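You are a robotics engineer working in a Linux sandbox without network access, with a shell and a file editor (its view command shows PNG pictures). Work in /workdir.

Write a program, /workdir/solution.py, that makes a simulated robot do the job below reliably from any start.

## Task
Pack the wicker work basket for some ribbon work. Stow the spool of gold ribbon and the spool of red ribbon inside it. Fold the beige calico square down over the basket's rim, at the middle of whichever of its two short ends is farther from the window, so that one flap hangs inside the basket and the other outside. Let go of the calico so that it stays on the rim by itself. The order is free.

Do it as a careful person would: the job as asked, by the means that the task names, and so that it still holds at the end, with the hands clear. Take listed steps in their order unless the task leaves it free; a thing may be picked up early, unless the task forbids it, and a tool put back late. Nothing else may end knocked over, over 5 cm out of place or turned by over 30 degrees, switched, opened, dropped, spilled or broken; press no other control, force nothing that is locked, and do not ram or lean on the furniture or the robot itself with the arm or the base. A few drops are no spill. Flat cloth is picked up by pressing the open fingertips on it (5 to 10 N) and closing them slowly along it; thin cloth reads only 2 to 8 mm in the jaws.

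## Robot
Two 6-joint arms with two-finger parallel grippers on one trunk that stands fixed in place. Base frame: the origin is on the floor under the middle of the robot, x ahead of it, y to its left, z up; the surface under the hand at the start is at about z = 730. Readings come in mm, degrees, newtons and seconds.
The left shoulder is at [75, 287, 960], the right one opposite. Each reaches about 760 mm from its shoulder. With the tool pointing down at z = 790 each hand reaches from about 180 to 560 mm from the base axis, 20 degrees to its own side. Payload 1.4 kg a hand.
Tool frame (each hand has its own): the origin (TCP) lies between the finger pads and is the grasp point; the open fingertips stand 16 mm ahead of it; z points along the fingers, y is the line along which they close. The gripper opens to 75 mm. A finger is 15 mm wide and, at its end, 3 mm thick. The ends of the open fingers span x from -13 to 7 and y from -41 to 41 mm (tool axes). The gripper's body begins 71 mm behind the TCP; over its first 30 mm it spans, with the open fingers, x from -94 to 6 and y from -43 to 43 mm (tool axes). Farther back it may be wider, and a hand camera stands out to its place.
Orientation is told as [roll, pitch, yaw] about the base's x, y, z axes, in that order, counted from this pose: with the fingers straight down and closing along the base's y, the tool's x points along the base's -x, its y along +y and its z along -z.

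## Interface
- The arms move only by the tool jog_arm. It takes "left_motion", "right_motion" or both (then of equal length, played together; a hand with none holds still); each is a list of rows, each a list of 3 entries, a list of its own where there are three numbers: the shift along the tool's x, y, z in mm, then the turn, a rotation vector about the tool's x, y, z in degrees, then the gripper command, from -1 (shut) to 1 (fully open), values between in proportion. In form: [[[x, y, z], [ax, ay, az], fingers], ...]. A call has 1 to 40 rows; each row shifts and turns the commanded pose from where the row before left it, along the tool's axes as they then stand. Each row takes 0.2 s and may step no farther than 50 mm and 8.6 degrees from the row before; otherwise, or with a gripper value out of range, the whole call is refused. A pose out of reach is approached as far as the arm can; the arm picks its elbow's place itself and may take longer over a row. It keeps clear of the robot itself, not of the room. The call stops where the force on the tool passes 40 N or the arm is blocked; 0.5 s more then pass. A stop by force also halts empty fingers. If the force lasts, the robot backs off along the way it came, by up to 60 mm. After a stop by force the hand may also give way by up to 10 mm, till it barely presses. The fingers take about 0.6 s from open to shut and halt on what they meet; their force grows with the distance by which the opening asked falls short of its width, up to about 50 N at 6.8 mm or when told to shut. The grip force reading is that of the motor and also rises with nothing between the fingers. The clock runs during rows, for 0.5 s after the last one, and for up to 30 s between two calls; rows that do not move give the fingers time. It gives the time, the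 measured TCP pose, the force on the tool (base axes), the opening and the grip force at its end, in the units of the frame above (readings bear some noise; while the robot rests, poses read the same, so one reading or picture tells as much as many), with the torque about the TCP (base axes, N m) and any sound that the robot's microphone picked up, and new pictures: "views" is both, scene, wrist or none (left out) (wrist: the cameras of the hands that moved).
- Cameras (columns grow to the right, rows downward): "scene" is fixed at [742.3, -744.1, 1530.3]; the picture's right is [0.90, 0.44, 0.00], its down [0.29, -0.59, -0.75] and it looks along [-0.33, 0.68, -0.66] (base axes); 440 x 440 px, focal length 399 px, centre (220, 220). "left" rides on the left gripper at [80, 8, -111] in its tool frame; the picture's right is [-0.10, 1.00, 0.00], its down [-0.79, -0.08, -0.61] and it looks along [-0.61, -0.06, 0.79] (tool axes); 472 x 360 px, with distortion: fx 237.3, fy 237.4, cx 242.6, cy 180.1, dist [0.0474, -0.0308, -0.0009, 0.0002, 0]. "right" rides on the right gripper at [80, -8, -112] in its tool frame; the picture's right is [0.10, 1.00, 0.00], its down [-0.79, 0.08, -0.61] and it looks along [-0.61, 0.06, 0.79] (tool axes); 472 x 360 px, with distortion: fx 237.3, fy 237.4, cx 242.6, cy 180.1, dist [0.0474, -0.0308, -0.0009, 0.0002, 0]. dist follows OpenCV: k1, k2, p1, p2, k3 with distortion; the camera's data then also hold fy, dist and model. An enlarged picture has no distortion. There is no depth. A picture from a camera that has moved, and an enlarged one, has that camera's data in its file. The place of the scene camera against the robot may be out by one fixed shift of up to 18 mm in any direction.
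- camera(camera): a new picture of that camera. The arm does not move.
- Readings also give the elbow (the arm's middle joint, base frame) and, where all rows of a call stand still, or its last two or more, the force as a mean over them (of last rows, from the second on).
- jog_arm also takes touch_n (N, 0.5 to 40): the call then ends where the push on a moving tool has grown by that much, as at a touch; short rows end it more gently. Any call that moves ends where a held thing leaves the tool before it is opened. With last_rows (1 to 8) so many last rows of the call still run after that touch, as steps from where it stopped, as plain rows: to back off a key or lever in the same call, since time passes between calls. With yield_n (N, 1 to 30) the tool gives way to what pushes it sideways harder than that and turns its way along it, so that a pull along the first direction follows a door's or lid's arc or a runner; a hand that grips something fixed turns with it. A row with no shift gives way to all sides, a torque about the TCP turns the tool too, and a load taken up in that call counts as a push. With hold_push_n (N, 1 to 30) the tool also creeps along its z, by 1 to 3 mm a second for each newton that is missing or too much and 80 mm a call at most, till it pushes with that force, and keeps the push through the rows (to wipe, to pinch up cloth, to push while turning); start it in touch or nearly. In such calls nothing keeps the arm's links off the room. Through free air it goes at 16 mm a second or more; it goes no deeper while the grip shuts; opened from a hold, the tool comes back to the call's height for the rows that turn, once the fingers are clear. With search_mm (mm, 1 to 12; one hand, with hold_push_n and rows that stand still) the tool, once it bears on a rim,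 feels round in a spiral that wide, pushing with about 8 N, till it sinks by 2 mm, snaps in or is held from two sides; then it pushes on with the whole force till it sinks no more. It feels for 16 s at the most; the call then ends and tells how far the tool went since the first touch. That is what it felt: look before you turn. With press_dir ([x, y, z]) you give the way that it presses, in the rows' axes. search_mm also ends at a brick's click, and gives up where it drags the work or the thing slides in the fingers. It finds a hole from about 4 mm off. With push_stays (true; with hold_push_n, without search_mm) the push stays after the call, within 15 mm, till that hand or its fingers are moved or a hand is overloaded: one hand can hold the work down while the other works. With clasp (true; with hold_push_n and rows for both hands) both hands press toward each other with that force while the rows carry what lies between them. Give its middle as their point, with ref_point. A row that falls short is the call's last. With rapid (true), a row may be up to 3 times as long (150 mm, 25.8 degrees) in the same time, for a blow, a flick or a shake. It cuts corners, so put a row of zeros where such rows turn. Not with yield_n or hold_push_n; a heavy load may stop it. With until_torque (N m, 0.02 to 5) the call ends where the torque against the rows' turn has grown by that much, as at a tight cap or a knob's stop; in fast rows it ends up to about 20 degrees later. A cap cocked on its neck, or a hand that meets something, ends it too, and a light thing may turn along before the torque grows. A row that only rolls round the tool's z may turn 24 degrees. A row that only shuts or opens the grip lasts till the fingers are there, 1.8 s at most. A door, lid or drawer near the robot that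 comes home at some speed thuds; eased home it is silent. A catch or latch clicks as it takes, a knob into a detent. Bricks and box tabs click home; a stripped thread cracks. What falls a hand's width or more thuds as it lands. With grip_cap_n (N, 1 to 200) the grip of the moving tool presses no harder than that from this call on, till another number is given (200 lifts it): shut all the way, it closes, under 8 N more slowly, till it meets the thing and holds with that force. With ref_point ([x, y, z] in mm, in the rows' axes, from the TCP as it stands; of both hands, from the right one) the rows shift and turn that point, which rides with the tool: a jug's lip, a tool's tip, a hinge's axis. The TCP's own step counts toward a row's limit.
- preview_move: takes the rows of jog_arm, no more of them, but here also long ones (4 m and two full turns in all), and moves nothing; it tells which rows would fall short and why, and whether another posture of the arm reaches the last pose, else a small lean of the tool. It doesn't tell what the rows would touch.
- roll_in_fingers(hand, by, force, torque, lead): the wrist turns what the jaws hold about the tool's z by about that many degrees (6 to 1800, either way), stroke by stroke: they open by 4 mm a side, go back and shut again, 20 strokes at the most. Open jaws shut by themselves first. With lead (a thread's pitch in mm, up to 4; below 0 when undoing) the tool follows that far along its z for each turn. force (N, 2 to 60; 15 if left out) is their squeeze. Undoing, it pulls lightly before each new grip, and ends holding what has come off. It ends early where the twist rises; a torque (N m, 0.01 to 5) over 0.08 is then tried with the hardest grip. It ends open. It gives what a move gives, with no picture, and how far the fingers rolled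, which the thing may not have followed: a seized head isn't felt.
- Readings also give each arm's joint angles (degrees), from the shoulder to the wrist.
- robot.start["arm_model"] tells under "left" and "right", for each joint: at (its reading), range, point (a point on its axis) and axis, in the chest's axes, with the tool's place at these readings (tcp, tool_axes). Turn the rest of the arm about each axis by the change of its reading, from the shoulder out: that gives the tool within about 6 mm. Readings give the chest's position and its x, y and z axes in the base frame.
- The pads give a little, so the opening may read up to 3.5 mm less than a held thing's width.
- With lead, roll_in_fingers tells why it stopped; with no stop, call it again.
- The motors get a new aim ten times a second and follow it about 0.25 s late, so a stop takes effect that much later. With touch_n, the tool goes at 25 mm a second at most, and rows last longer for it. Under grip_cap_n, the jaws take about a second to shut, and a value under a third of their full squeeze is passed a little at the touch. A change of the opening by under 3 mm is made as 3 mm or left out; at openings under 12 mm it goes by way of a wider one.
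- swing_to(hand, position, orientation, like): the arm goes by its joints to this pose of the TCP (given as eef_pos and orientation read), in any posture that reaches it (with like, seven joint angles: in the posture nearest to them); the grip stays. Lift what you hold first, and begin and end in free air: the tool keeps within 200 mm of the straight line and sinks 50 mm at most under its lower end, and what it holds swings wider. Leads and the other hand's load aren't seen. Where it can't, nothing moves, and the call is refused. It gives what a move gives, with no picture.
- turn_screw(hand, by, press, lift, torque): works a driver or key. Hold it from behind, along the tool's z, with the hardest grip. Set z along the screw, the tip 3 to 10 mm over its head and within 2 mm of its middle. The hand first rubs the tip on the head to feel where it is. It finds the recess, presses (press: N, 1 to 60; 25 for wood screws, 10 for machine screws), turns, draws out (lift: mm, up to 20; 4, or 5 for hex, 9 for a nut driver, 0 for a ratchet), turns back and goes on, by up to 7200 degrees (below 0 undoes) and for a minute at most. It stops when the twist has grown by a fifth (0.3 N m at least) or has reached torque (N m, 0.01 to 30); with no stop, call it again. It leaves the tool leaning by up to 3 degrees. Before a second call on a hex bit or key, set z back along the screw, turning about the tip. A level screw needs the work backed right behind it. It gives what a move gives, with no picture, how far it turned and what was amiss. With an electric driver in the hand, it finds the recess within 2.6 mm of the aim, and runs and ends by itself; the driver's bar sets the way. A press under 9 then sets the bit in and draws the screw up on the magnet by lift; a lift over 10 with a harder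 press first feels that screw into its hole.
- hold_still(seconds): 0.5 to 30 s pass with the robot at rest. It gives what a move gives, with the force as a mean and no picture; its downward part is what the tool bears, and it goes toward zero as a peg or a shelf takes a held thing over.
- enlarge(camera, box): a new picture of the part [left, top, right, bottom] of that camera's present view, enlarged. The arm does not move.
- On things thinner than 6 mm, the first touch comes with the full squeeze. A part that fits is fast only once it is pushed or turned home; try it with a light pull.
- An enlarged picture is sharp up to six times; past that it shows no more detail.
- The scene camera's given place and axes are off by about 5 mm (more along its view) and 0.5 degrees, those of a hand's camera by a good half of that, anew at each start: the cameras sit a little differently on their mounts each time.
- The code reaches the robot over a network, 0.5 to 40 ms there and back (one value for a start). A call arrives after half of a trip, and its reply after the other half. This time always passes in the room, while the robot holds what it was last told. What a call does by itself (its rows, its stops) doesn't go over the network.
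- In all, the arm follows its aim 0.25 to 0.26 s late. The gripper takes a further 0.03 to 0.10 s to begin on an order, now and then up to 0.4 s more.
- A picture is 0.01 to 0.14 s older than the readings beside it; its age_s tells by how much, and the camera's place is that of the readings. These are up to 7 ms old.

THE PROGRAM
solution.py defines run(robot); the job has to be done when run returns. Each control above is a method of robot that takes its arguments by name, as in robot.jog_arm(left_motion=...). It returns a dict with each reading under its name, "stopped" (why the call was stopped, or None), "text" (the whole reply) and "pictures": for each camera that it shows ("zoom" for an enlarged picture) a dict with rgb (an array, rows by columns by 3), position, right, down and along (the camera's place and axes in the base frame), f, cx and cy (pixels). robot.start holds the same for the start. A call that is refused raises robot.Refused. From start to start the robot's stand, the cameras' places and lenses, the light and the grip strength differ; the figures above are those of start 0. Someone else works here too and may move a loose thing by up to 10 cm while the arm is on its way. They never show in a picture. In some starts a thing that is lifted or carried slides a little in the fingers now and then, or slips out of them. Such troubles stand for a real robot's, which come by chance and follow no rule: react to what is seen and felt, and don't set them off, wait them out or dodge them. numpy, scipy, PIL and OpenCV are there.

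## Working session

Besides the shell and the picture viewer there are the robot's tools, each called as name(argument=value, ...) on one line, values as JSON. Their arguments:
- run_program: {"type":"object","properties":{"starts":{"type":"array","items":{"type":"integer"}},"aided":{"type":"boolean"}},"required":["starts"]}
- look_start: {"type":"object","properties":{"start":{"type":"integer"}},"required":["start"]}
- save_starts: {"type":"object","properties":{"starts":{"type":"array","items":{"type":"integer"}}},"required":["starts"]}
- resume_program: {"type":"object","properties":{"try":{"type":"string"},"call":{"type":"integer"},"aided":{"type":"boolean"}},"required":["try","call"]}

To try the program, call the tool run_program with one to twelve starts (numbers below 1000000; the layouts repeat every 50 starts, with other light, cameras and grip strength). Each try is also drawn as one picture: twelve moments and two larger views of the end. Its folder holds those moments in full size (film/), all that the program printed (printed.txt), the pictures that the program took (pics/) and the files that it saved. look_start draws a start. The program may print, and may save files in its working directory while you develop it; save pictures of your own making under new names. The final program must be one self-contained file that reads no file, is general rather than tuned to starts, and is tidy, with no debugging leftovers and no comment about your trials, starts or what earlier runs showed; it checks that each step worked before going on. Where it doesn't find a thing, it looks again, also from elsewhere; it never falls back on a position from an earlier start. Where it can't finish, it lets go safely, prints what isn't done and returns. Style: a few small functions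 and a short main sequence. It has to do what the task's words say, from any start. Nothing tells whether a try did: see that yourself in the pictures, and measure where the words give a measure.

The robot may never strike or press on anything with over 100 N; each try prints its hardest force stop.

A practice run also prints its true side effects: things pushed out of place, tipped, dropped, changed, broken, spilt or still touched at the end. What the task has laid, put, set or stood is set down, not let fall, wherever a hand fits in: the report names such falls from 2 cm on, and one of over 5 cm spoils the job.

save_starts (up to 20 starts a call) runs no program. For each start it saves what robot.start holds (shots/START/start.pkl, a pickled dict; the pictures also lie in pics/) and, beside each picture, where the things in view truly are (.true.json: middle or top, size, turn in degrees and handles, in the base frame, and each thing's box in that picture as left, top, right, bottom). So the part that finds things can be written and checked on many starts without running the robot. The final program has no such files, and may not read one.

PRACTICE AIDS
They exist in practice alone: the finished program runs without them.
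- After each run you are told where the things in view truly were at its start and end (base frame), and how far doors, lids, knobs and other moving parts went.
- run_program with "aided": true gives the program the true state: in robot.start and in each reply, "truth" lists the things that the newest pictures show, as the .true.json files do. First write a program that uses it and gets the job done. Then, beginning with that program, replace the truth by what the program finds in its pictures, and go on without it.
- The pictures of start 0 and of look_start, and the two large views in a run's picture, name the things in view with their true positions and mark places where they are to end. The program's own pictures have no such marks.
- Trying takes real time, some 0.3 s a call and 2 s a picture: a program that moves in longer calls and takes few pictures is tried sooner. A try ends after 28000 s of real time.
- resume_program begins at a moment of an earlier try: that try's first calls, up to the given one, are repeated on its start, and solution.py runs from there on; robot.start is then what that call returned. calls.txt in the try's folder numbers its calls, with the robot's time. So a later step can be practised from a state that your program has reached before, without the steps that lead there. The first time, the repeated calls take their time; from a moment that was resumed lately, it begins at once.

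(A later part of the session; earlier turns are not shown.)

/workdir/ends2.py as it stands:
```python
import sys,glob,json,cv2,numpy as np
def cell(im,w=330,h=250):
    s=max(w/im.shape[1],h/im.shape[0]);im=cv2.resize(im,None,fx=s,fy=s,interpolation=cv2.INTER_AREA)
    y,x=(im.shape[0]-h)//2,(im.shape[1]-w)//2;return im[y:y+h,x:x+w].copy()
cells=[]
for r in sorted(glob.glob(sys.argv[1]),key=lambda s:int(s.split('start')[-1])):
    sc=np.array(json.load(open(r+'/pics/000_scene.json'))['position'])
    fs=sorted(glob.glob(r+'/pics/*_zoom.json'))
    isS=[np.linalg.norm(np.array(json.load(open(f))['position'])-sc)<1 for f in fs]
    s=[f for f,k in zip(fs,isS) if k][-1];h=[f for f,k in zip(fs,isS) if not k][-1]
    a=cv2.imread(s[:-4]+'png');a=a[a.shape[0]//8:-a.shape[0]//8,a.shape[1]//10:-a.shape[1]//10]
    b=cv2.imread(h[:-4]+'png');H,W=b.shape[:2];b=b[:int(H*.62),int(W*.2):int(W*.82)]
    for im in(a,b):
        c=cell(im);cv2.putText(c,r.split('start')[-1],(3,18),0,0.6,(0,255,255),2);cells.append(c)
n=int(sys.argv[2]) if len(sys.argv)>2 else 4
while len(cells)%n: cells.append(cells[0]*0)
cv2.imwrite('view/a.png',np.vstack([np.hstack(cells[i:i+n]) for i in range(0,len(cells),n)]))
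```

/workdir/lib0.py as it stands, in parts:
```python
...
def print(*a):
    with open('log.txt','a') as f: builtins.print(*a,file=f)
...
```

run_program(starts=[133,134,135,136,137,138,139,140,141,142,143,144])

```text
start 133: the program ran to its end; ended at 230 s after 152 calls; force stops 0; side effects: none; picture: runs/060_start133/film.png
truly, at the start (base frame, mm): ribbon spool middle [606.0, -143.0, 765.0], turned 32.0 degrees; work basket middle [705.0, 110.0, 775.0], turned 0.0 degrees; ribbon spool middle [640.0, -35.0, 765.0], turned -90.0 degrees; calico square middle [410.0, 151.0, 731.0], its own corners [[304.0, 251.0, 731.0], [306.0, 57.0, 732.0], [503.0, 58.0, 733.0], [501.0, 251.0, 732.0]], 100% lying open; woven pouch middle [393.0, -397.0, 747.0]; dotted lining middle [365.0, -528.0, 733.0], its own corners [[267.0, -462.0, 733.0], [368.0, -640.0, 734.0], [453.0, -571.0, 736.0], [373.0, -439.0, 746.0]], 100% lying open; gold strap end middle [370.0, -288.0, 732.0]; gold strap middle [484.0, -302.0, 760.0]; woven pouch middle [465.0, -276.0, 748.0]; flowered ribbon end middle [551.0, -468.0, 734.0]; leather tag middle [605.0, 294.0, 731.0], turned -82.0 degrees; flowered ribbon middle [614.0, -483.0, 734.0]
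truly, at the end (base frame, mm): ribbon spool middle [775.0, 97.0, 775.0], turned 66.0 degrees; work basket middle [694.0, 114.0, 775.0], turned 1.0 degrees; ribbon spool middle [636.0, 95.0, 773.0], turned -67.0 degrees; calico square middle [553.0, 124.0, 781.0], its own corners [[534.0, 207.0, 737.0], [498.0, 69.0, 731.0], [563.0, 94.0, 759.0], [613.0, 191.0, 743.0]], 32% lying open; dotted lining middle [365.0, -528.0, 733.0], its own corners [[267.0, -462.0, 733.0], [368.0, -640.0, 734.0], [453.0, -571.0, 736.0], [373.0, -439.0, 746.0]], 100% lying open; pressing board middle [425.0, 540.0, 741.0], turned -90.0 degrees; woven pouch middle [393.0, -397.0, 747.0]; gold strap end middle [370.0, -288.0, 732.0]; gold strap middle [484.0, -302.0, 760.0]
done: calico on the rim
done: gold spool in the basket
done: red spool in the basket
done: basket back in its place

start 134: the program ran to its end; ended at 222 s after 156 calls; force stops 0; side effects: none; picture: runs/060_start134/film.png
truly, at the start (base frame, mm): ribbon spool middle [556.0, -93.0, 765.0], turned 32.0 degrees; work basket middle [655.0, 160.0, 775.0], turned 0.0 degrees; ribbon spool middle [590.0, 15.0, 765.0], turned -90.0 degrees; calico square middle [360.0, 201.0, 731.0], its own corners [[254.0, 301.0, 731.0], [256.0, 107.0, 732.0], [453.0, 108.0, 733.0], [451.0, 301.0, 732.0]], 100% lying open; woven pouch middle [343.0, -347.0, 747.0]; dotted lining middle [315.0, -478.0, 733.0], its own corners [[217.0, -412.0, 733.0], [318.0, -590.0, 734.0], [403.0, -521.0, 736.0], [323.0, -389.0, 746.0]], 100% lying open; gold strap end middle [320.0, -238.0, 732.0]; gold strap middle [434.0, -252.0, 760.0]; flowered ribbon end middle [501.0, -418.0, 734.0]; woven pouch middle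 [415.0, -226.0, 748.0]; flowered ribbon middle [564.0, -433.0, 734.0]; crochet hook middle [510.0, -66.0, 732.0], turned -90.0 degrees; leather tag middle [555.0, 344.0, 731.0], turned -82.0 degrees; gold ribbon middle [477.0, -108.0, 731.0]
truly, at the end (base frame, mm): ribbon spool middle [718.0, 156.0, 774.0], turned 50.0 degrees; work basket middle [641.0, 152.0, 775.0], turned 1.0 degrees; ribbon spool middle [576.0, 134.0, 773.0], turned -68.0 degrees; calico square middle [508.0, 133.0, 780.0], its own corners [[479.0, 209.0, 732.0], [501.0, 49.0, 736.0], [560.0, 78.0, 741.0], [532.0, 226.0, 739.0]], 30% lying open; dotted lining middle [315.0, -478.0, 733.0], its own corners [[217.0, -412.0, 733.0], [318.0, -590.0, 734.0], [403.0, -521.0, 736.0], [323.0, -389.0, 746.0]], 100% lying open; pressing board middle [375.0, 590.0, 741.0], turned -90.0 degrees; woven pouch middle [343.0, -347.0, 747.0]; sponge middle [-110.0, 790.0, 816.0]; flowered ribbon end middle [501.0, -418.0, 734.0]; gold strap end middle [320.0, -238.0, 732.0]
truly, parts that move: eyelet press ram slides from 0 (shut) to 22 (open) mm: -0 at the start, -0 to -0 on the way, -0 at the end
done: calico on the rim
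done: gold spool in the basket
done: red spool in the basket
done: basket back in its place

start 135: the program ran to its end; ended at 247 s after 165 calls; force stops 0; side effects: none; picture: runs/060_start135/film.png
truly, at the start (base frame, mm): ribbon spool middle [556.0, -143.0, 765.0], turned 32.0 degrees; work basket middle [655.0, 110.0, 775.0], turned 0.0 degrees; ribbon spool middle [590.0, -35.0, 765.0], turned -90.0 degrees; calico square middle [360.0, 151.0, 731.0], its own corners [[254.0, 251.0, 731.0], [256.0, 57.0, 732.0], [453.0, 58.0, 733.0], [451.0, 251.0, 732.0]], 100% lying open; woven pouch middle [343.0, -397.0, 747.0]; dotted lining middle [315.0, -528.0, 733.0], its own corners [[217.0, -462.0, 733.0], [318.0, -640.0, 734.0], [403.0, -571.0, 736.0], [323.0, -439.0, 746.0]], 100% lying open; gold strap end middle [320.0, -288.0, 732.0]; gold strap middle [434.0, -302.0, 760.0]; woven pouch middle [415.0, -276.0, 748.0]; flowered ribbon end middle [501.0, -468.0, 734.0]; flowered ribbon middle [564.0, -483.0, 734.0]; leather tag middle [555.0, 294.0, 731.0], turned -82.0 degrees; leather tag middle [607.0, 290.0, 731.0], turned -91.0 degrees; gold ribbon middle [477.0, -158.0, 731.0]; crochet hook middle [510.0, -116.0, 732.0], turned -90.0 degrees
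truly, at the end (base frame, mm): ribbon spool middle [732.0, 78.0, 774.0], turned 67.0 degrees; work basket middle [647.0, 113.0, 775.0], turned 6.0 degrees; ribbon spool middle [601.0, 137.0, 773.0], turned -47.0 degrees; calico square middle [507.0, 87.0, 782.0], its own corners [[485.0, 181.0, 731.0], [480.0, 2.0, 731.0], [519.0, 68.0, 761.0], [528.0, 165.0, 738.0]], 22% lying open; dotted lining middle [315.0, -528.0, 733.0], its own corners [[217.0, -462.0, 733.0], [318.0, -640.0, 734.0], [403.0, -571.0, 736.0], [323.0, -439.0, 746.0]], 100% lying open; pressing board middle [375.0, 540.0, 741.0], turned -90.0 degrees; woven pouch middle [343.0, -397.0, 747.0]; gold strap end middle [320.0, -288.0, 732.0]; gold strap middle [434.0, -302.0, 760.0]; woven pouch middle [415.0, -276.0, 747.0]; iron heat dial middle [400.0, 890.0, 817.0], turned to 0.0 degrees (shut 0.0, open 270.0)
truly, parts that move: iron heat dial turns from 0 (shut) to 270 (open) degrees: 0 at the start, 0 to 0 on the way, 0 at the end; eyelet press lever turns from 0 (shut) to 40 (open) degrees: -0 at the start, -0 to -0 on the way, -0 at the end; eyelet press ram slides from 0 (shut) to 22 (open) mm: -0 at the start, -0 to -0 on the way, -0 at the end
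done: calico on the rim
done: gold spool in the basket
done: red spool in the basket
done: basket back in its place

start 136: the program ran to its end; ended at 224 s after 158 calls; force stops 0; side effects: none; picture: runs/060_start136/film.png
truly, at the start (base frame, mm): ribbon spool middle [556.0, -193.0, 765.0], turned 32.0 degrees; work basket middle [655.0, 60.0, 775.0], turned 0.0 degrees; ribbon spool middle [590.0, -85.0, 765.0], turned -90.0 degrees; calico square middle [360.0, 101.0, 731.0], its own corners [[254.0, 201.0, 731.0], [256.0, 7.0, 732.0], [453.0, 8.0, 733.0], [451.0, 201.0, 732.0]], 100% lying open; woven pouch middle [343.0, -447.0, 747.0]; dotted lining middle [315.0, -578.0, 733.0], its own corners [[217.0, -512.0, 733.0], [318.0, -690.0, 734.0], [403.0, -621.0, 736.0], [323.0, -489.0, 746.0]], 100% lying open; gold strap end middle [320.0, -338.0, 732.0]; gold strap middle [434.0, -352.0, 760.0]; woven pouch middle [415.0, -326.0, 748.0]; flowered ribbon end middle [501.0, -517.0, 734.0]; flowered ribbon middle [564.0, -533.0, 734.0]; leather tag middle [555.0, 244.0, 731.0], turned -82.0 degrees; gold ribbon middle [477.0, -208.0, 731.0]
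truly, at the end (base frame, mm): ribbon spool middle [711.0, 20.0, 774.0], turned 50.0 degrees; work basket middle [630.0, 52.0, 775.0], turned -3.0 degrees; ribbon spool middle [629.0, 83.0, 774.0], turned -40.0 degrees; calico square middle [491.0, 89.0, 781.0], its own corners [[503.0, 190.0, 731.0], [433.0, 31.0, 732.0], [494.0, 89.0, 801.0], [554.0, 133.0, 747.0]], 24% lying open; dotted lining middle [315.0, -578.0, 733.0], its own corners [[217.0, -512.0, 733.0], [318.0, -690.0, 734.0], [403.0, -621.0, 736.0], [323.0, -489.0, 746.0]], 100% lying open; woven pouch middle [343.0, -447.0, 747.0]; pressing board middle [375.0, 490.0, 741.0], turned -90.0 degrees; gold strap end middle [321.0, -338.0, 732.0]; gold strap middle [434.0, -352.0, 760.0]; sponge middle [-110.0, 690.0, 816.0]; woven pouch middle [415.0, -326.0, 747.0]; flowered ribbon end middle [501.0, -517.0, 734.0]; iron heat dial middle [400.0, 840.0, 817.0], turned to 0.0 degrees (shut 0.0, open 270.0); iron middle [385.0, 840.0, 814.0], turned 0.0 degrees
truly, parts that move: iron heat dial turns from 0 (shut) to 270 (open) degrees: 0 at the start, 0 to 0 on the way, 0 at the end; eyelet press lever turns from 0 (shut) to 40 (open) degrees: -0 at the start, -0 to -0 on the way, -0 at the end; eyelet press ram slides from 0 (shut) to 22 (open) mm: -0 at the start, -0 to -0 on the way, -0 at the end
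done: calico on the rim
done: gold spool in the basket
done: red spool in the basket
done: basket back in its place

start 137: the program ran to its end; ended at 247 s after 179 calls; force stops 0; side effects: none; picture: runs/060_start137/film.png
truly, at the start (base frame, mm): ribbon spool middle [506.0, -93.0, 765.0], turned 32.0 degrees; work basket middle [605.0, 160.0, 775.0], turned 0.0 degrees; ribbon spool middle [540.0, 15.0, 765.0], turned -90.0 degrees; calico square middle [310.0, 201.0, 731.0], its own corners [[204.0, 301.0, 731.0], [206.0, 107.0, 732.0], [403.0, 108.0, 733.0], [401.0, 301.0, 732.0]], 100% lying open; woven pouch middle [293.0, -347.0, 747.0]; dotted lining middle [265.0, -478.0, 733.0], its own corners [[167.0, -412.0, 733.0], [268.0, -590.0, 734.0], [353.0, -521.0, 736.0], [273.0, -389.0, 746.0]], 100% lying open; gold strap middle [384.0, -252.0, 760.0]; flowered ribbon end middle [451.0, -418.0, 734.0]; gold strap end middle [270.0, -238.0, 732.0]; woven pouch middle [365.0, -226.0, 748.0]; leather tag middle [505.0, 344.0, 731.0], turned -82.0 degrees; flowered ribbon middle [514.0, -433.0, 734.0]; leather tag middle [557.0, 340.0, 731.0], turned -91.0 degrees; leather tag middle [599.0, 336.0, 731.0], turned -100.0 degrees; tiny orange yarn hank middle [581.0, -276.0, 733.0]; crochet hook middle [460.0, -66.0, 732.0], turned -90.0 degrees
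truly, at the end (base frame, mm): ribbon spool middle [633.0, 126.0, 774.0], turned 69.0 degrees; work basket middle [594.0, 168.0, 775.0], turned 4.0 degrees; ribbon spool middle [540.0, 148.0, 773.0], turned -48.0 degrees; calico square middle [457.0, 157.0, 780.0], its own corners [[446.0, 253.0, 730.0], [430.0, 76.0, 731.0], [499.0, 82.0, 747.0], [489.0, 239.0, 738.0]], 24% lying open; dotted lining middle [265.0, -478.0, 733.0], its own corners [[167.0, -412.0, 733.0], [268.0, -590.0, 734.0], [353.0, -521.0, 736.0], [273.0, -389.0, 746.0]], 100% lying open; pressing board middle [325.0, 590.0, 741.0], turned -90.0 degrees; woven pouch middle [293.0, -347.0, 747.0]; flowered ribbon end middle [451.0, -417.0, 734.0]; gold strap end middle [270.0, -238.0, 732.0]; binder clip arm middle [534.0, -584.0, 741.0], turned to -0.0 degrees (shut 0.0, open 34.0); gold strap middle [384.0, -252.0, 760.0]; flowered ribbon middle [514.0, -433.0, 734.0]; unfinished pouch middle [507.0, -740.0, 742.0]; leather tag middle [505.0, 344.0, 731.0], turned -82.0 degrees
truly, parts that move: eyelet press lever turns from 0 (shut) to 40 (open) degrees: -0 at the start, -0 to -0 on the way, -0 at the end; binder clip arm turns from 0 (shut) to 34 (open) degrees: -0 at the start, -0 to -0 on the way, -0 at the end
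done: calico on the rim
done: gold spool in the basket
done: red spool in the basket
done: basket back in its place

start 138: the program ran to its end; ended at 233 s after 158 calls; force stops 0; side effects: none; picture: runs/060_start138/film.png
truly, at the start (base frame, mm): ribbon spool middle [606.0, -143.0, 765.0], turned 32.0 degrees; work basket middle [705.0, 110.0, 775.0], turned 0.0 degrees; ribbon spool middle [640.0, -35.0, 765.0], turned -90.0 degrees; calico square middle [410.0, 151.0, 731.0], its own corners [[304.0, 251.0, 731.0], [306.0, 57.0, 732.0], [503.0, 58.0, 733.0], [501.0, 251.0, 732.0]], 100% lying open; woven pouch middle [393.0, -397.0, 747.0]; dotted lining middle [365.0, -528.0, 733.0], its own corners [[267.0, -462.0, 733.0], [368.0, -640.0, 734.0], [453.0, -571.0, 736.0], [373.0, -439.0, 746.0]], 100% lying open; gold strap end middle [370.0, -288.0, 732.0]; gold strap middle [484.0, -302.0, 760.0]; woven pouch middle [465.0, -276.0, 748.0]; flowered ribbon end middle [551.0, -468.0, 734.0]; leather tag middle [605.0, 294.0, 731.0], turned -82.0 degrees; flowered ribbon middle [614.0, -483.0, 734.0]
truly, at the end (base frame, mm): ribbon spool middle [734.0, 63.0, 774.0], turned 65.0 degrees; work basket middle [689.0, 100.0, 775.0], turned -1.0 degrees; ribbon spool middle [633.0, 144.0, 773.0], turned -52.0 degrees; calico square middle [557.0, 99.0, 779.0], its own corners [[551.0, 141.0, 747.0], [540.0, 24.0, 732.0], [599.0, 30.0, 742.0], [568.0, 118.0, 746.0]], 32% lying open; dotted lining middle [365.0, -528.0, 733.0], its own corners [[267.0, -462.0, 733.0], [368.0, -640.0, 734.0], [453.0, -571.0, 736.0], [373.0, -439.0, 746.0]], 100% lying open; pressing board middle [425.0, 540.0, 741.0], turned -90.0 degrees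; woven pouch middle [393.0, -397.0, 747.0]; sponge middle [-60.0, 740.0, 816.0]; gold strap end middle [370.0, -288.0, 732.0]; gold strap middle [484.0, -302.0, 760.0]; flowered ribbon end middle [551.0, -468.0, 734.0]
done: calico on the rim
done: gold spool in the basket
done: red spool in the basket
done: basket back in its place

start 139: the program ran to its end; ended at 246 s after 173 calls; force stops 0; side effects: none; picture: runs/060_start139/film.png
truly, at the start (base frame, mm): ribbon spool middle [556.0, -93.0, 765.0], turned 32.0 degrees; work basket middle [655.0, 160.0, 775.0], turned 0.0 degrees; ribbon spool middle [590.0, 15.0, 765.0], turned -90.0 degrees; calico square middle [360.0, 201.0, 731.0], its own corners [[254.0, 301.0, 731.0], [256.0, 107.0, 732.0], [453.0, 108.0, 733.0], [451.0, 301.0, 732.0]], 100% lying open; woven pouch middle [343.0, -347.0, 747.0]; dotted lining middle [315.0, -478.0, 733.0], its own corners [[217.0, -412.0, 733.0], [318.0, -590.0, 734.0], [403.0, -521.0, 736.0], [323.0, -389.0, 746.0]], 100% lying open; gold strap end middle [320.0, -238.0, 732.0]; gold strap middle [434.0, -252.0, 760.0]; flowered ribbon end middle [501.0, -418.0, 734.0]; woven pouch middle [415.0, -226.0, 748.0]; flowered ribbon middle [564.0, -433.0, 734.0]; crochet hook middle [510.0, -66.0, 732.0], turned -90.0 degrees; leather tag middle [555.0, 344.0, 731.0], turned -82.0 degrees; gold ribbon middle [477.0, -108.0, 731.0]
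truly, at the end (base frame, mm): ribbon spool middle [655.0, 115.0, 775.0], turned 53.0 degrees; work basket middle [650.0, 151.0, 775.0], turned 5.0 degrees; ribbon spool middle [577.0, 175.0, 774.0], turned -52.0 degrees; calico square middle [508.0, 140.0, 782.0], its own corners [[493.0, 237.0, 731.0], [478.0, 49.0, 732.0], [516.0, 146.0, 780.0], [522.0, 212.0, 738.0]], 21% lying open; dotted lining middle [315.0, -478.0, 733.0], its own corners [[217.0, -412.0, 733.0], [318.0, -590.0, 734.0], [403.0, -521.0, 736.0], [323.0, -389.0, 746.0]], 100% lying open; pressing board middle [375.0, 590.0, 741.0], turned -90.0 degrees; woven pouch middle [343.0, -347.0, 747.0]; flowered ribbon end middle [501.0, -418.0, 734.0]; gold strap end middle [320.0, -238.0, 732.0]; gold strap middle [434.0, -252.0, 760.0]
truly, parts that move: eyelet press lever turns from 0 (shut) to 40 (open) degrees: -0 at the start, -0 to -0 on the way, -0 at the end
done: calico on the rim
done: gold spool in the basket
done: red spool in the basket
done: basket back in its place

start 140: the program ran to its end; ended at 247 s after 160 calls; force stops 0; side effects: none; picture: runs/060_start140/film.png
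truly, at the start (base frame, mm): ribbon spool middle [556.0, -193.0, 765.0], turned 32.0 degrees; work basket middle [655.0, 60.0, 775.0], turned 0.0 degrees; ribbon spool middle [590.0, -85.0, 765.0], turned -90.0 degrees; calico square middle [360.0, 101.0, 731.0], its own corners [[254.0, 201.0, 731.0], [256.0, 7.0, 732.0], [453.0, 8.0, 733.0], [451.0, 201.0, 732.0]], 100% lying open; woven pouch middle [343.0, -447.0, 747.0]; dotted lining middle [315.0, -578.0, 733.0], its own corners [[217.0, -512.0, 733.0], [318.0, -690.0, 734.0], [403.0, -621.0, 736.0], [323.0, -489.0, 746.0]], 100% lying open; gold strap end middle [320.0, -338.0, 732.0]; gold strap middle [434.0, -352.0, 760.0]; woven pouch middle [415.0, -326.0, 748.0]; flowered ribbon end middle [501.0, -518.0, 734.0]; flowered ribbon middle [564.0, -533.0, 734.0]; gold ribbon middle [477.0, -208.0, 731.0]; leather tag middle [555.0, 244.0, 731.0], turned -82.0 degrees; crochet hook middle [510.0, -166.0, 732.0], turned -90.0 degrees
truly, at the end (base frame, mm): ribbon spool middle [705.0, 43.0, 775.0], turned 64.0 degrees; work basket middle [643.0, 63.0, 775.0], turned 1.0 degrees; ribbon spool middle [639.0, 86.0, 774.0], turned -45.0 degrees; calico square middle [510.0, 62.0, 779.0], its own corners [[504.0, 173.0, 752.0], [481.0, -12.0, 731.0], [561.0, -16.0, 758.0], [567.0, 139.0, 739.0]], 35% lying open; dotted lining middle [315.0, -578.0, 733.0], its own corners [[217.0, -512.0, 733.0], [318.0, -690.0, 734.0], [403.0, -621.0, 736.0], [323.0, -489.0, 746.0]], 100% lying open; woven pouch middle [343.0, -447.0, 747.0]; pressing board middle [375.0, 490.0, 741.0], turned -90.0 degrees; gold strap end middle [320.0, -338.0, 732.0]; gold strap middle [434.0, -352.0, 760.0]; woven pouch middle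 [415.0, -326.0, 747.0]; flowered ribbon end middle [501.0, -518.0, 734.0]
truly, parts that move: eyelet press lever turns from 0 (shut) to 40 (open) degrees: -0 at the start, -0 to -0 on the way, -0 at the end; iron heat dial turns from 0 (shut) to 270 (open) degrees: 0 at the start, 0 to 0 on the way, 0 at the end
done: calico on the rim
done: gold spool in the basket
done: red spool in the basket
done: basket back in its place

start 141: the program ran to its end; ended at 241 s after 168 calls; force stops 0; side effects: none; picture: runs/060_start141/film.png
truly, at the start (base frame, mm): ribbon spool middle [506.0, -93.0, 765.0], turned 32.0 degrees; work basket middle [605.0, 160.0, 775.0], turned 0.0 degrees; ribbon spool middle [540.0, 15.0, 765.0], turned -90.0 degrees; calico square middle [310.0, 201.0, 731.0], its own corners [[204.0, 301.0, 731.0], [206.0, 107.0, 732.0], [403.0, 108.0, 733.0], [401.0, 301.0, 732.0]], 100% lying open; woven pouch middle [293.0, -347.0, 747.0]; dotted lining middle [265.0, -478.0, 733.0], its own corners [[167.0, -412.0, 733.0], [268.0, -590.0, 734.0], [353.0, -521.0, 736.0], [273.0, -389.0, 746.0]], 100% lying open; gold strap middle [384.0, -252.0, 760.0]; flowered ribbon end middle [451.0, -418.0, 734.0]; gold strap end middle [270.0, -238.0, 732.0]; woven pouch middle [365.0, -226.0, 748.0]; flowered ribbon middle [514.0, -433.0, 734.0]; leather tag middle [505.0, 344.0, 731.0], turned -82.0 degrees; leather tag middle [557.0, 340.0, 731.0], turned -91.0 degrees; leather tag middle [599.0, 336.0, 731.0], turned -100.0 degrees; crochet hook middle [460.0, -66.0, 732.0], turned -90.0 degrees; sparkly teal yarn hank middle [594.0, -276.0, 734.0]
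truly, at the end (base frame, mm): ribbon spool middle [665.0, 139.0, 775.0], turned 84.0 degrees; work basket middle [600.0, 162.0, 775.0], turned 6.0 degrees; ribbon spool middle [535.0, 124.0, 773.0], turned -54.0 degrees; calico square middle [459.0, 138.0, 782.0], its own corners [[441.0, 238.0, 738.0], [453.0, 80.0, 731.0], [474.0, 117.0, 755.0], [488.0, 205.0, 738.0]], 24% lying open; dotted lining middle [265.0, -478.0, 733.0], its own corners [[167.0, -412.0, 733.0], [268.0, -590.0, 734.0], [353.0, -521.0, 736.0], [273.0, -389.0, 746.0]], 100% lying open; pressing board middle [325.0, 590.0, 741.0], turned -90.0 degrees; woven pouch middle [293.0, -347.0, 747.0]; flowered ribbon end middle [451.0, -417.0, 734.0]; gold strap end middle [270.0, -238.0, 732.0]; gold strap middle [384.0, -252.0, 760.0]; binder clip arm middle [534.0, -584.0, 741.0], turned to -0.0 degrees (shut 0.0, open 34.0); flowered ribbon middle [514.0, -433.0, 734.0]; woven pouch middle [365.0, -226.0, 747.0]; unfinished pouch middle [507.0, -740.0, 742.0]
truly, parts that move: eyelet press lever turns from 0 (shut) to 40 (open) degrees: -0 at the start, -0 to -0 on the way, -0 at the end; eyelet press ram slides from 0 (shut) to 22 (open) mm: -0 at the start, -0 to -0 on the way, -0 at the end; binder clip arm turns from 0 (shut) to 34 (open) degrees: -0 at the start, -0 to -0 on the way, -0 at the end
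done: calico on the rim
done: gold spool in the basket
done: red spool in the basket
done: basket back in its place

start 142: the program ran to its end; ended at 224 s after 155 calls; force stops 0; side effects: none; picture: runs/060_start142/film.png
truly, at the start (base frame, mm): ribbon spool middle [606.0, -143.0, 765.0], turned 32.0 degrees; work basket middle [705.0, 110.0, 775.0], turned 0.0 degrees; ribbon spool middle [640.0, -35.0, 765.0], turned -90.0 degrees; calico square middle [410.0, 151.0, 731.0], its own corners [[304.0, 251.0, 731.0], [306.0, 57.0, 732.0], [503.0, 58.0, 733.0], [501.0, 251.0, 732.0]], 100% lying open; woven pouch middle [393.0, -397.0, 747.0]; dotted lining middle [365.0, -528.0, 733.0], its own corners [[267.0, -462.0, 733.0], [368.0, -640.0, 734.0], [453.0, -571.0, 736.0], [373.0, -439.0, 746.0]], 100% lying open; gold strap end middle [370.0, -288.0, 732.0]; gold strap middle [484.0, -302.0, 760.0]; woven pouch middle [465.0, -276.0, 748.0]; flowered ribbon end middle [551.0, -467.0, 734.0]; flowered ribbon middle [614.0, -483.0, 734.0]
truly, at the end (base frame, mm): ribbon spool middle [746.0, 98.0, 774.0], turned 58.0 degrees; work basket middle [688.0, 124.0, 775.0], turned 6.0 degrees; ribbon spool middle [633.0, 104.0, 773.0], turned -83.0 degrees; calico square middle [549.0, 112.0, 781.0], its own corners [[516.0, 191.0, 734.0], [505.0, 63.0, 732.0], [565.0, 49.0, 759.0], [591.0, 189.0, 738.0]], 32% lying open; dotted lining middle [365.0, -528.0, 733.0], its own corners [[267.0, -462.0, 733.0], [368.0, -640.0, 734.0], [453.0, -571.0, 736.0], [373.0, -439.0, 746.0]], 100% lying open; pressing board middle [425.0, 540.0, 741.0], turned -90.0 degrees; woven pouch middle [393.0, -397.0, 747.0]; sponge middle [-60.0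, 740.0, 816.0]; gold strap end middle [371.0, -288.0, 732.0]
done: calico on the rim
done: gold spool in the basket
done: red spool in the basket
done: basket back in its place

start 143: the program ran to its end; ended at 266 s after 182 calls; force stops 0; side effects: none; picture: runs/060_start143/film.png
truly, at the start (base frame, mm): ribbon spool middle [556.0, -93.0, 765.0], turned 32.0 degrees; work basket middle [655.0, 160.0, 775.0], turned 0.0 degrees; ribbon spool middle [590.0, 15.0, 765.0], turned -90.0 degrees; calico square middle [360.0, 201.0, 731.0], its own corners [[254.0, 301.0, 731.0], [256.0, 107.0, 732.0], [453.0, 108.0, 733.0], [451.0, 301.0, 732.0]], 100% lying open; woven pouch middle [343.0, -347.0, 747.0]; dotted lining middle [315.0, -478.0, 733.0], its own corners [[217.0, -412.0, 733.0], [318.0, -590.0, 734.0], [403.0, -521.0, 736.0], [323.0, -389.0, 746.0]], 100% lying open; gold strap end middle [320.0, -238.0, 732.0]; gold strap middle [434.0, -252.0, 760.0]; flowered ribbon end middle [501.0, -418.0, 734.0]; woven pouch middle [415.0, -226.0, 748.0]; leather tag middle [555.0, 344.0, 731.0], turned -82.0 degrees; flowered ribbon middle [564.0, -433.0, 734.0]; leather tag middle [607.0, 340.0, 731.0], turned -91.0 degrees; pressing board middle [375.0, 590.0, 741.0], turned -90.0 degrees; leather tag middle [649.0, 336.0, 731.0], turned -100.0 degrees
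truly, at the end (base frame, mm): ribbon spool middle [629.0, 137.0, 774.0], turned 67.0 degrees; work basket middle [657.0, 167.0, 775.0], turned 1.0 degrees; ribbon spool middle [722.0, 188.0, 773.0], turned -84.0 degrees; calico square middle [513.0, 183.0, 781.0], its own corners [[524.0, 275.0, 731.0], [489.0, 101.0, 731.0], [523.0, 183.0, 780.0], [564.0, 241.0, 742.0]], 22% lying open; dotted lining middle [315.0, -478.0, 733.0], its own corners [[217.0, -412.0, 733.0], [318.0, -590.0, 734.0], [403.0, -521.0, 736.0], [323.0, -389.0, 746.0]], 100% lying open; pressing board middle [375.0, 590.0, 741.0], turned -90.0 degrees; woven pouch middle [343.0, -347.0, 747.0]; flowered ribbon end middle [501.0, -418.0, 734.0]; gold strap end middle [320.0, -238.0, 732.0]; sponge middle [-110.0, 790.0, 816.0]; gold strap middle [434.0, -252.0, 760.0]
truly, parts that move: eyelet press ram slides from 0 (shut) to 22 (open) mm: -0 at the start, -0 to -0 on the way, -0 at the end; eyelet press lever turns from 0 (shut) to 40 (open) degrees: -0 at the start, -0 to -0 on the way, -0 at the end
done: calico on the rim
done: gold spool in the basket
done: red spool in the basket
done: basket back in its place

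start 144: the program ran to its end; ended at 251 s after 176 calls; force stops 0; side effects: none; picture: runs/060_start144/film.png
truly, at the start (base frame, mm): ribbon spool middle [506.0, -93.0, 765.0], turned 32.0 degrees; work basket middle [605.0, 160.0, 775.0], turned 0.0 degrees; ribbon spool middle [540.0, 15.0, 765.0], turned -90.0 degrees; calico square middle [310.0, 201.0, 731.0], its own corners [[204.0, 301.0, 731.0], [206.0, 107.0, 732.0], [403.0, 108.0, 733.0], [401.0, 301.0, 732.0]], 100% lying open; woven pouch middle [293.0, -347.0, 747.0]; dotted lining middle [265.0, -478.0, 733.0], its own corners [[167.0, -412.0, 733.0], [268.0, -590.0, 734.0], [353.0, -521.0, 736.0], [273.0, -389.0, 746.0]], 100% lying open; gold strap middle [384.0, -252.0, 760.0]; flowered ribbon end middle [451.0, -418.0, 734.0]; gold strap end middle [270.0, -238.0, 732.0]; woven pouch middle [365.0, -226.0, 748.0]; flowered ribbon middle [514.0, -433.0, 734.0]; leather tag middle [505.0, 344.0, 731.0], turned -82.0 degrees; crochet hook middle [460.0, -66.0, 732.0], turned -90.0 degrees; gold ribbon middle [427.0, -108.0, 731.0]; leather tag middle [557.0, 340.0, 731.0], turned -91.0 degrees; sparkly teal yarn hank middle [594.0, -276.0, 734.0]
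truly, at the end (base frame, mm): ribbon spool middle [651.0, 127.0, 774.0], turned 75.0 degrees; work basket middle [592.0, 169.0, 775.0], turned 1.0 degrees; ribbon spool middle [526.0, 155.0, 773.0], turned -67.0 degrees; calico square middle [446.0, 174.0, 781.0], its own corners [[449.0, 211.0, 735.0], [402.0, 110.0, 733.0], [459.0, 153.0, 773.0], [479.0, 248.0, 765.0]], 25% lying open; dotted lining middle [265.0, -478.0, 733.0], its own corners [[167.0, -412.0, 733.0], [268.0, -590.0, 734.0], [353.0, -521.0, 736.0], [273.0, -389.0, 746.0]], 100% lying open; pressing board middle [325.0, 590.0, 741.0], turned -90.0 degrees; woven pouch middle [293.0, -347.0, 747.0]; flowered ribbon end middle [451.0, -417.0, 734.0]; gold strap end middle [270.0, -238.0, 732.0]; gold strap middle [384.0, -252.0, 760.0]; binder clip arm middle [534.0, -584.0, 741.0], turned to -0.0 degrees (shut 0.0, open 34.0); flowered ribbon middle [514.0, -433.0, 734.0]; woven pouch middle [365.0, -226.0, 747.0]; unfinished pouch middle [507.0, -740.0, 742.0]
truly, parts that move: eyelet press lever turns from 0 (shut) to 40 (open) degrees: -0 at the start, -0 to -0 on the way, -0 at the end; binder clip arm turns from 0 (shut) to 34 (open) degrees: -0 at the start, -0 to -0 on the way, -0 at the end
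done: calico on the rim
done: gold spool in the basket
done: red spool in the basket
done: basket back in its place
```

```bash
cd /workdir; python3 ends2.py 'runs/060_*' 4; python3 - <<'E'
import numpy as np
D={133:((694,114,1),(553,124),(705,110)),134:((641,152,1),(508,133),(655,160)),135:((647,113,6),(507,87),(655,110)),136:((630,52,-3),(491,89),(655,60)),137:((594,168,4),(457,157),(605,160)),138:((689,100,-1),(557,99),(705,110)),139:((650,151,5),(508,140),(655,160)),140:((643,63,1),(510,62),(655,60)),141:((600,162,6),(459,138),(605,160)),142:((688,124,6),(549,112),(705,110)),143:((657,167,1),(513,183),(655,160)),144:((592,169,1),(446,174),(605,160))}
for s,((x,y,t),c,h) in D.items():
    t=np.radians(t);d=np.array(c)-[x,y];print(s,'along',round(d@[np.cos(t),np.sin(t)]),'across',round(d@[-np.sin(t),np.cos(t)]),'basket off',round(np.hypot(x-h[0],y-h[1])))
E
for s in 137 139 141 143 144; do echo -n "$s "; awk '{printf "%s", ($4=="enlarge")?"e":"J"}' runs/060_start$s/calls.txt; echo; done
```

```text
133 along -141 across 12 basket off 12
134 along -133 across -17 basket off 16
135 along -142 across -11 basket off 9
136 along -141 across 30 basket off 26
137 along -137 across -1 basket off 14
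138 along -132 across -3 basket off 19
139 along -142 across 1 basket off 10
140 along -133 across 1 basket off 12
141 along -143 across -9 basket off 5
142 along -139 across 3 basket off 22
143 along -144 across 19 basket off 7
144 along -146 across 8 basket off 16
137 JJeeeJJeJeJJeeeeeeeJeJeeeJJeJJeeJJJeJJJJeeeJeJeeeJJeJJeeJJJeJJeJJJJJJJJJJJeeeJeJeeeeJJJeJJJJJJJJJeeJJeJeJJeJJJJeJJeJJJJJeJJeeeeJJeJeJJJeJJJeJJeJJJJJJJeJJeeJJeJJJJJJJJeeeeeJeJeeeee
139 JJeeeJJeJeJJeeeeeJeJeJeeJeJeeeJJJJJeeJJJeJJeJJJJJJJJJeeeJeJeeeeJJeJJJJJJJJJeeJJeJJJJJJJJeeJJeJeJJeJJJeJJJeJJJJJJJeJJeeeeJJeJeJJeJJJJeJJeJJJJJJJJeJJeeJJeJJJJJJJJeeeeeJeJeeeee
141 JJeeeJJeJeJJeeeeeeeJeJeeeJJeeJJJeJJeJJJJJJJJJJeeeJeJeeeeJJeJJJJJJJJJeeJJeJeJJeJJJeJJJeJJJJeJJeeeeJJeJeJJeJJJJeJJeJJJJJJJJJeJJeeJJeJJJJJJJJJeeJJJeJJJJJJJJJJeeeeeJeJeeeee
143 JJeeeJJeJeJJeeeeeeeJeJeeeJJJeeJJJeJJeJJJJJJJJJeeeJeJeeeeJJeJJJJJJJJJJJJeeJJeJeJJeJJJJeJJJeJJJJJJJJeJJeeeeJJeJeJJJJeeeeJJeJJJJJJJJeeJJeJeJJeJJJJeJJeJJJJJJeJJeeJJeJJJJJJJJeeeeeJeJeeeee
144 JJeeeJJeJeJJeeeeeeeJeJeeeJJeeJJJeJJeJJJJJJJJJJeeeJeJeeeeJJeJJJJJJJJJJeeJJeJeJeJJJeJJeJJJJeJJeeeeJJeJeJJJJeeeeJJeJeJJJJeJJJJeJJeJJJJJJJeJJeeJJeJJJJJJJJJeeeeeJeJeeeJJeJJJJJJeeeee
```

View /workdir/view/a.png

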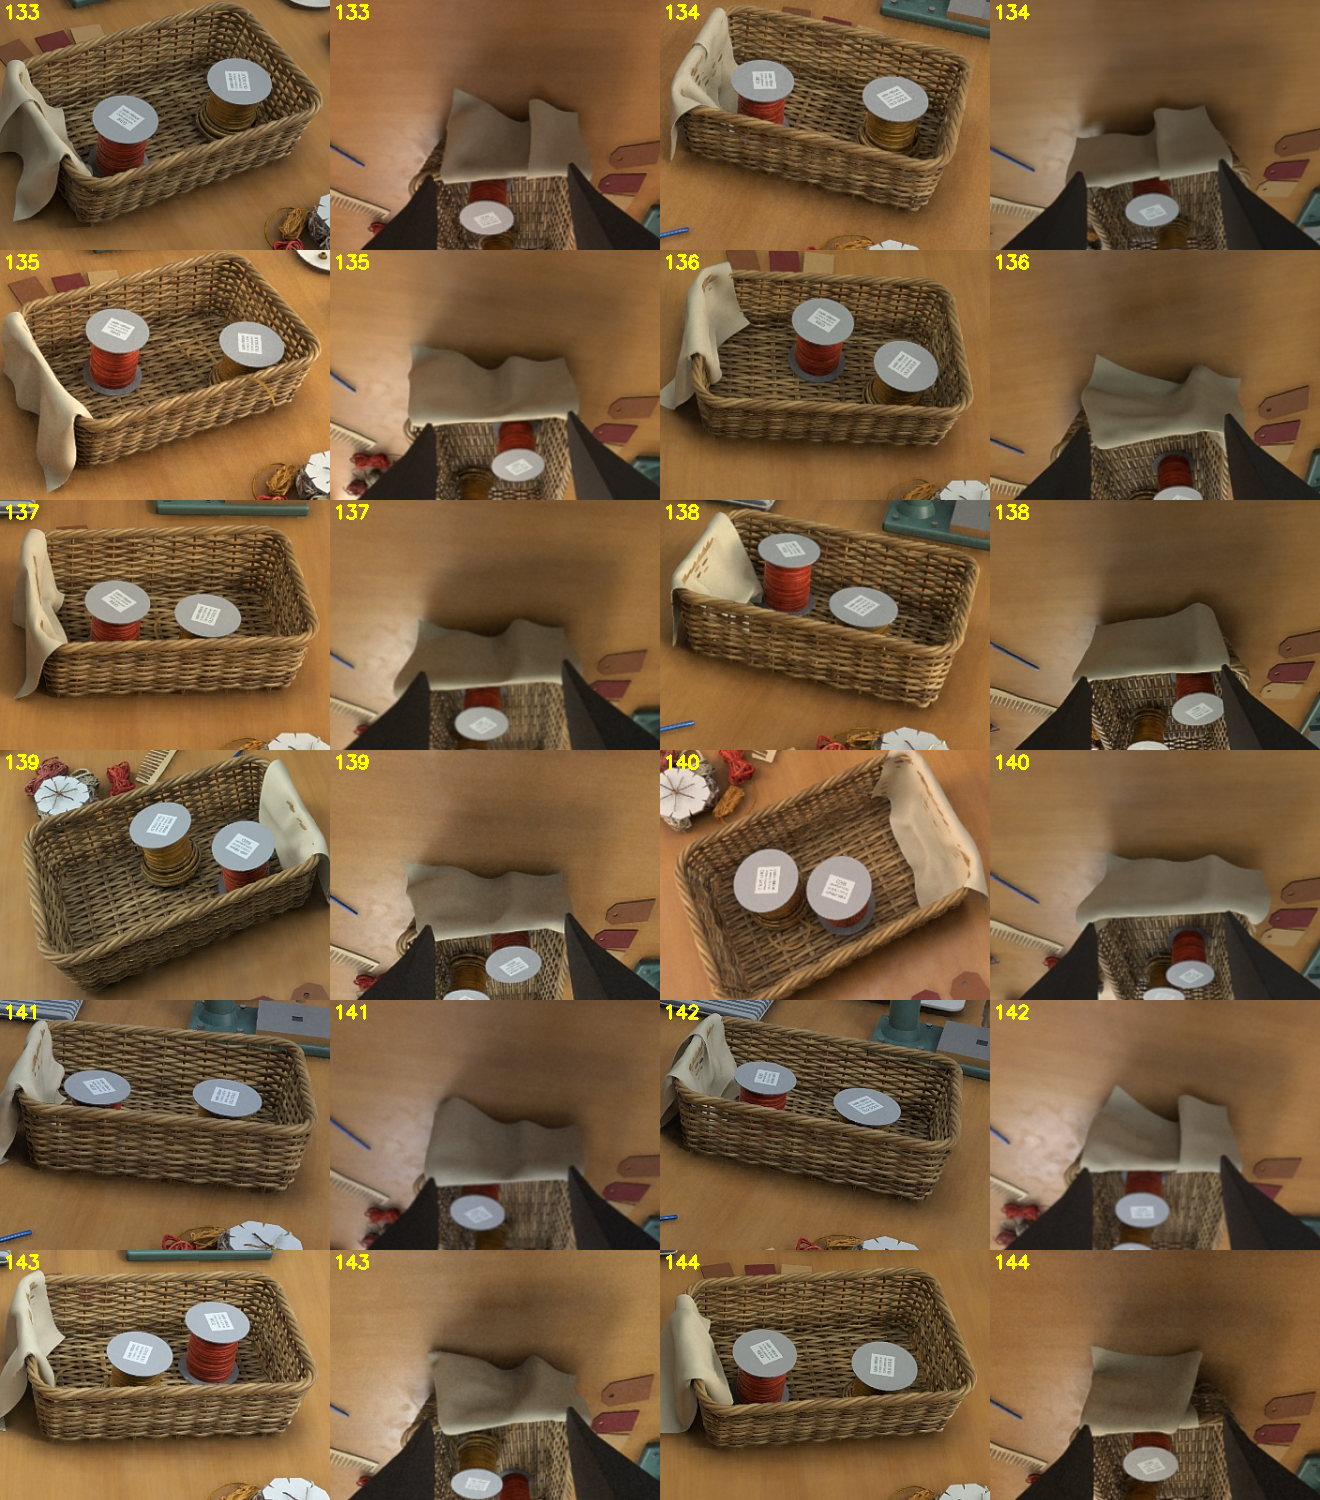

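```bash
cd /workdir && cmp solution.py final_060.py && echo same && wc -l solution.py && python3 -c "import ast;ast.parse(open('solution.py').read());print('ok')" && grep -nE "open\(|truth|start[0-9]|imwrite|\.save\(" solution.py | head; python3 ends2.py 'runs/060_*' 4
```

```text
same
1090 solution.py
ok
```

View /workdir/view/a.png

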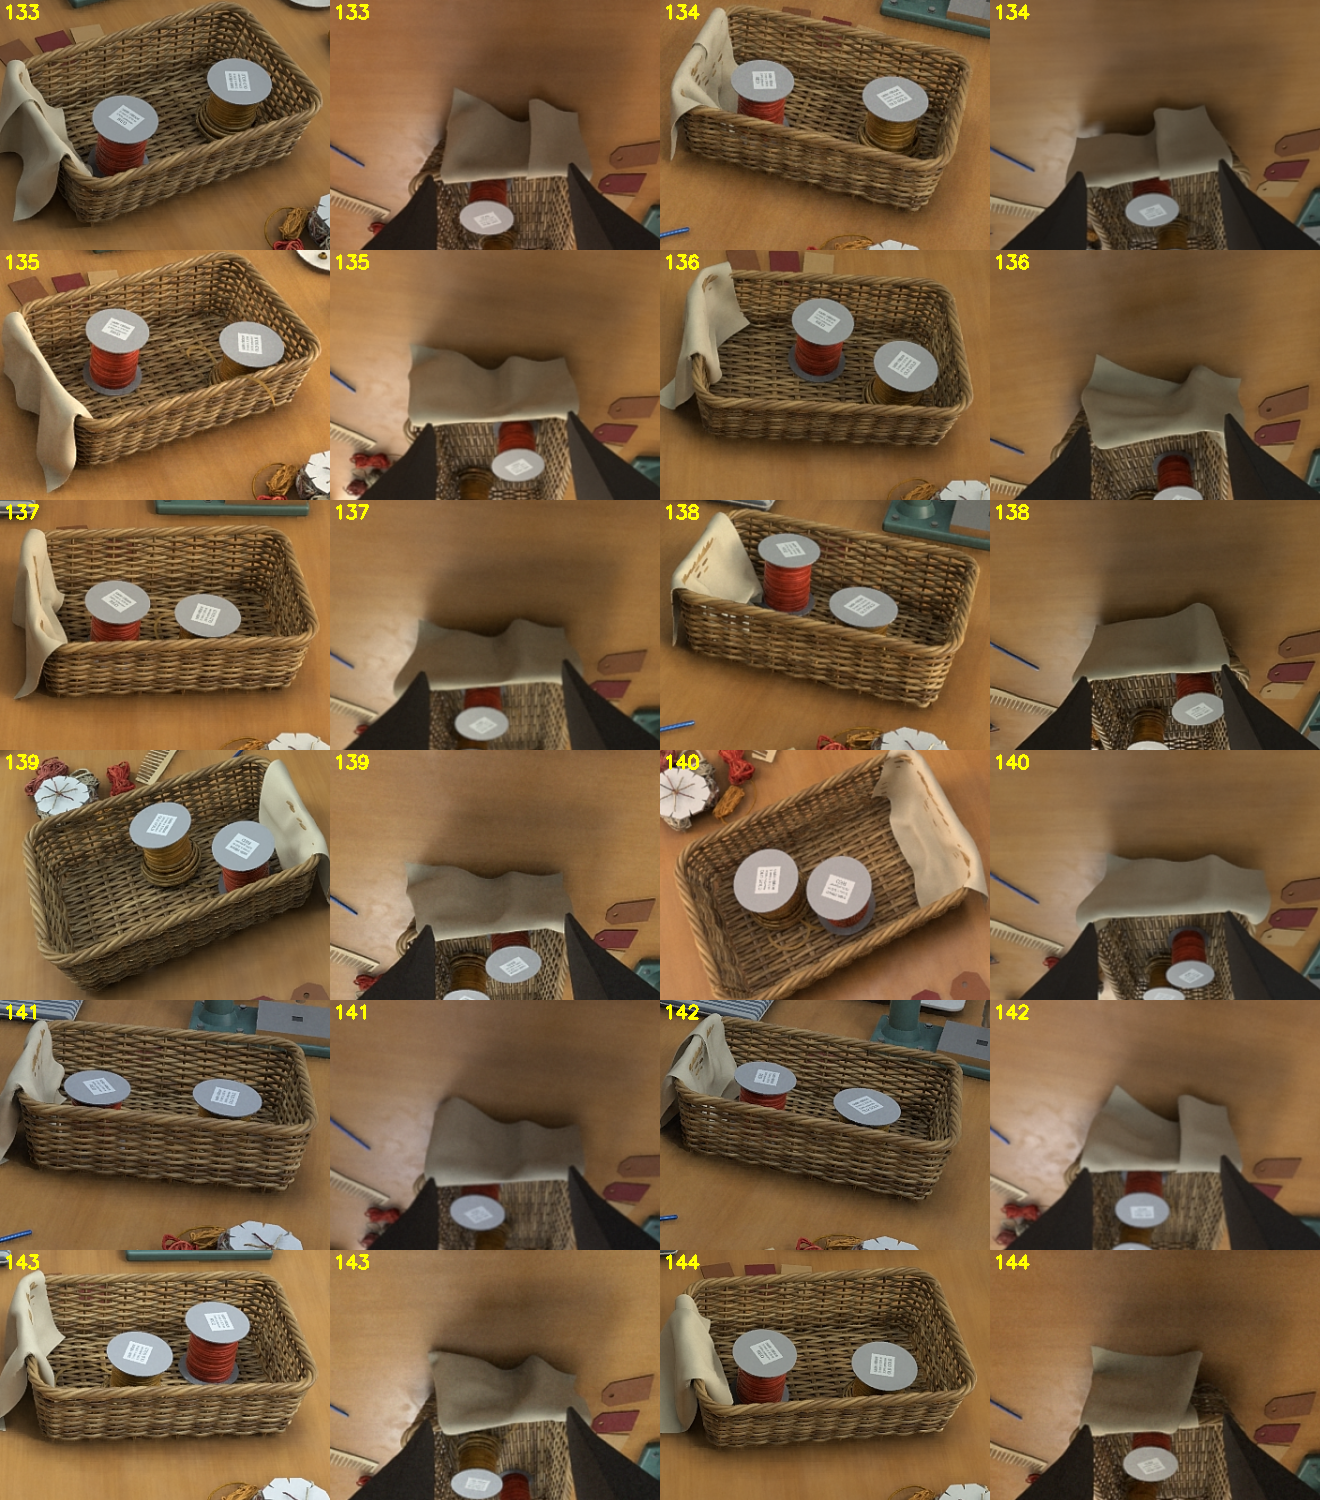

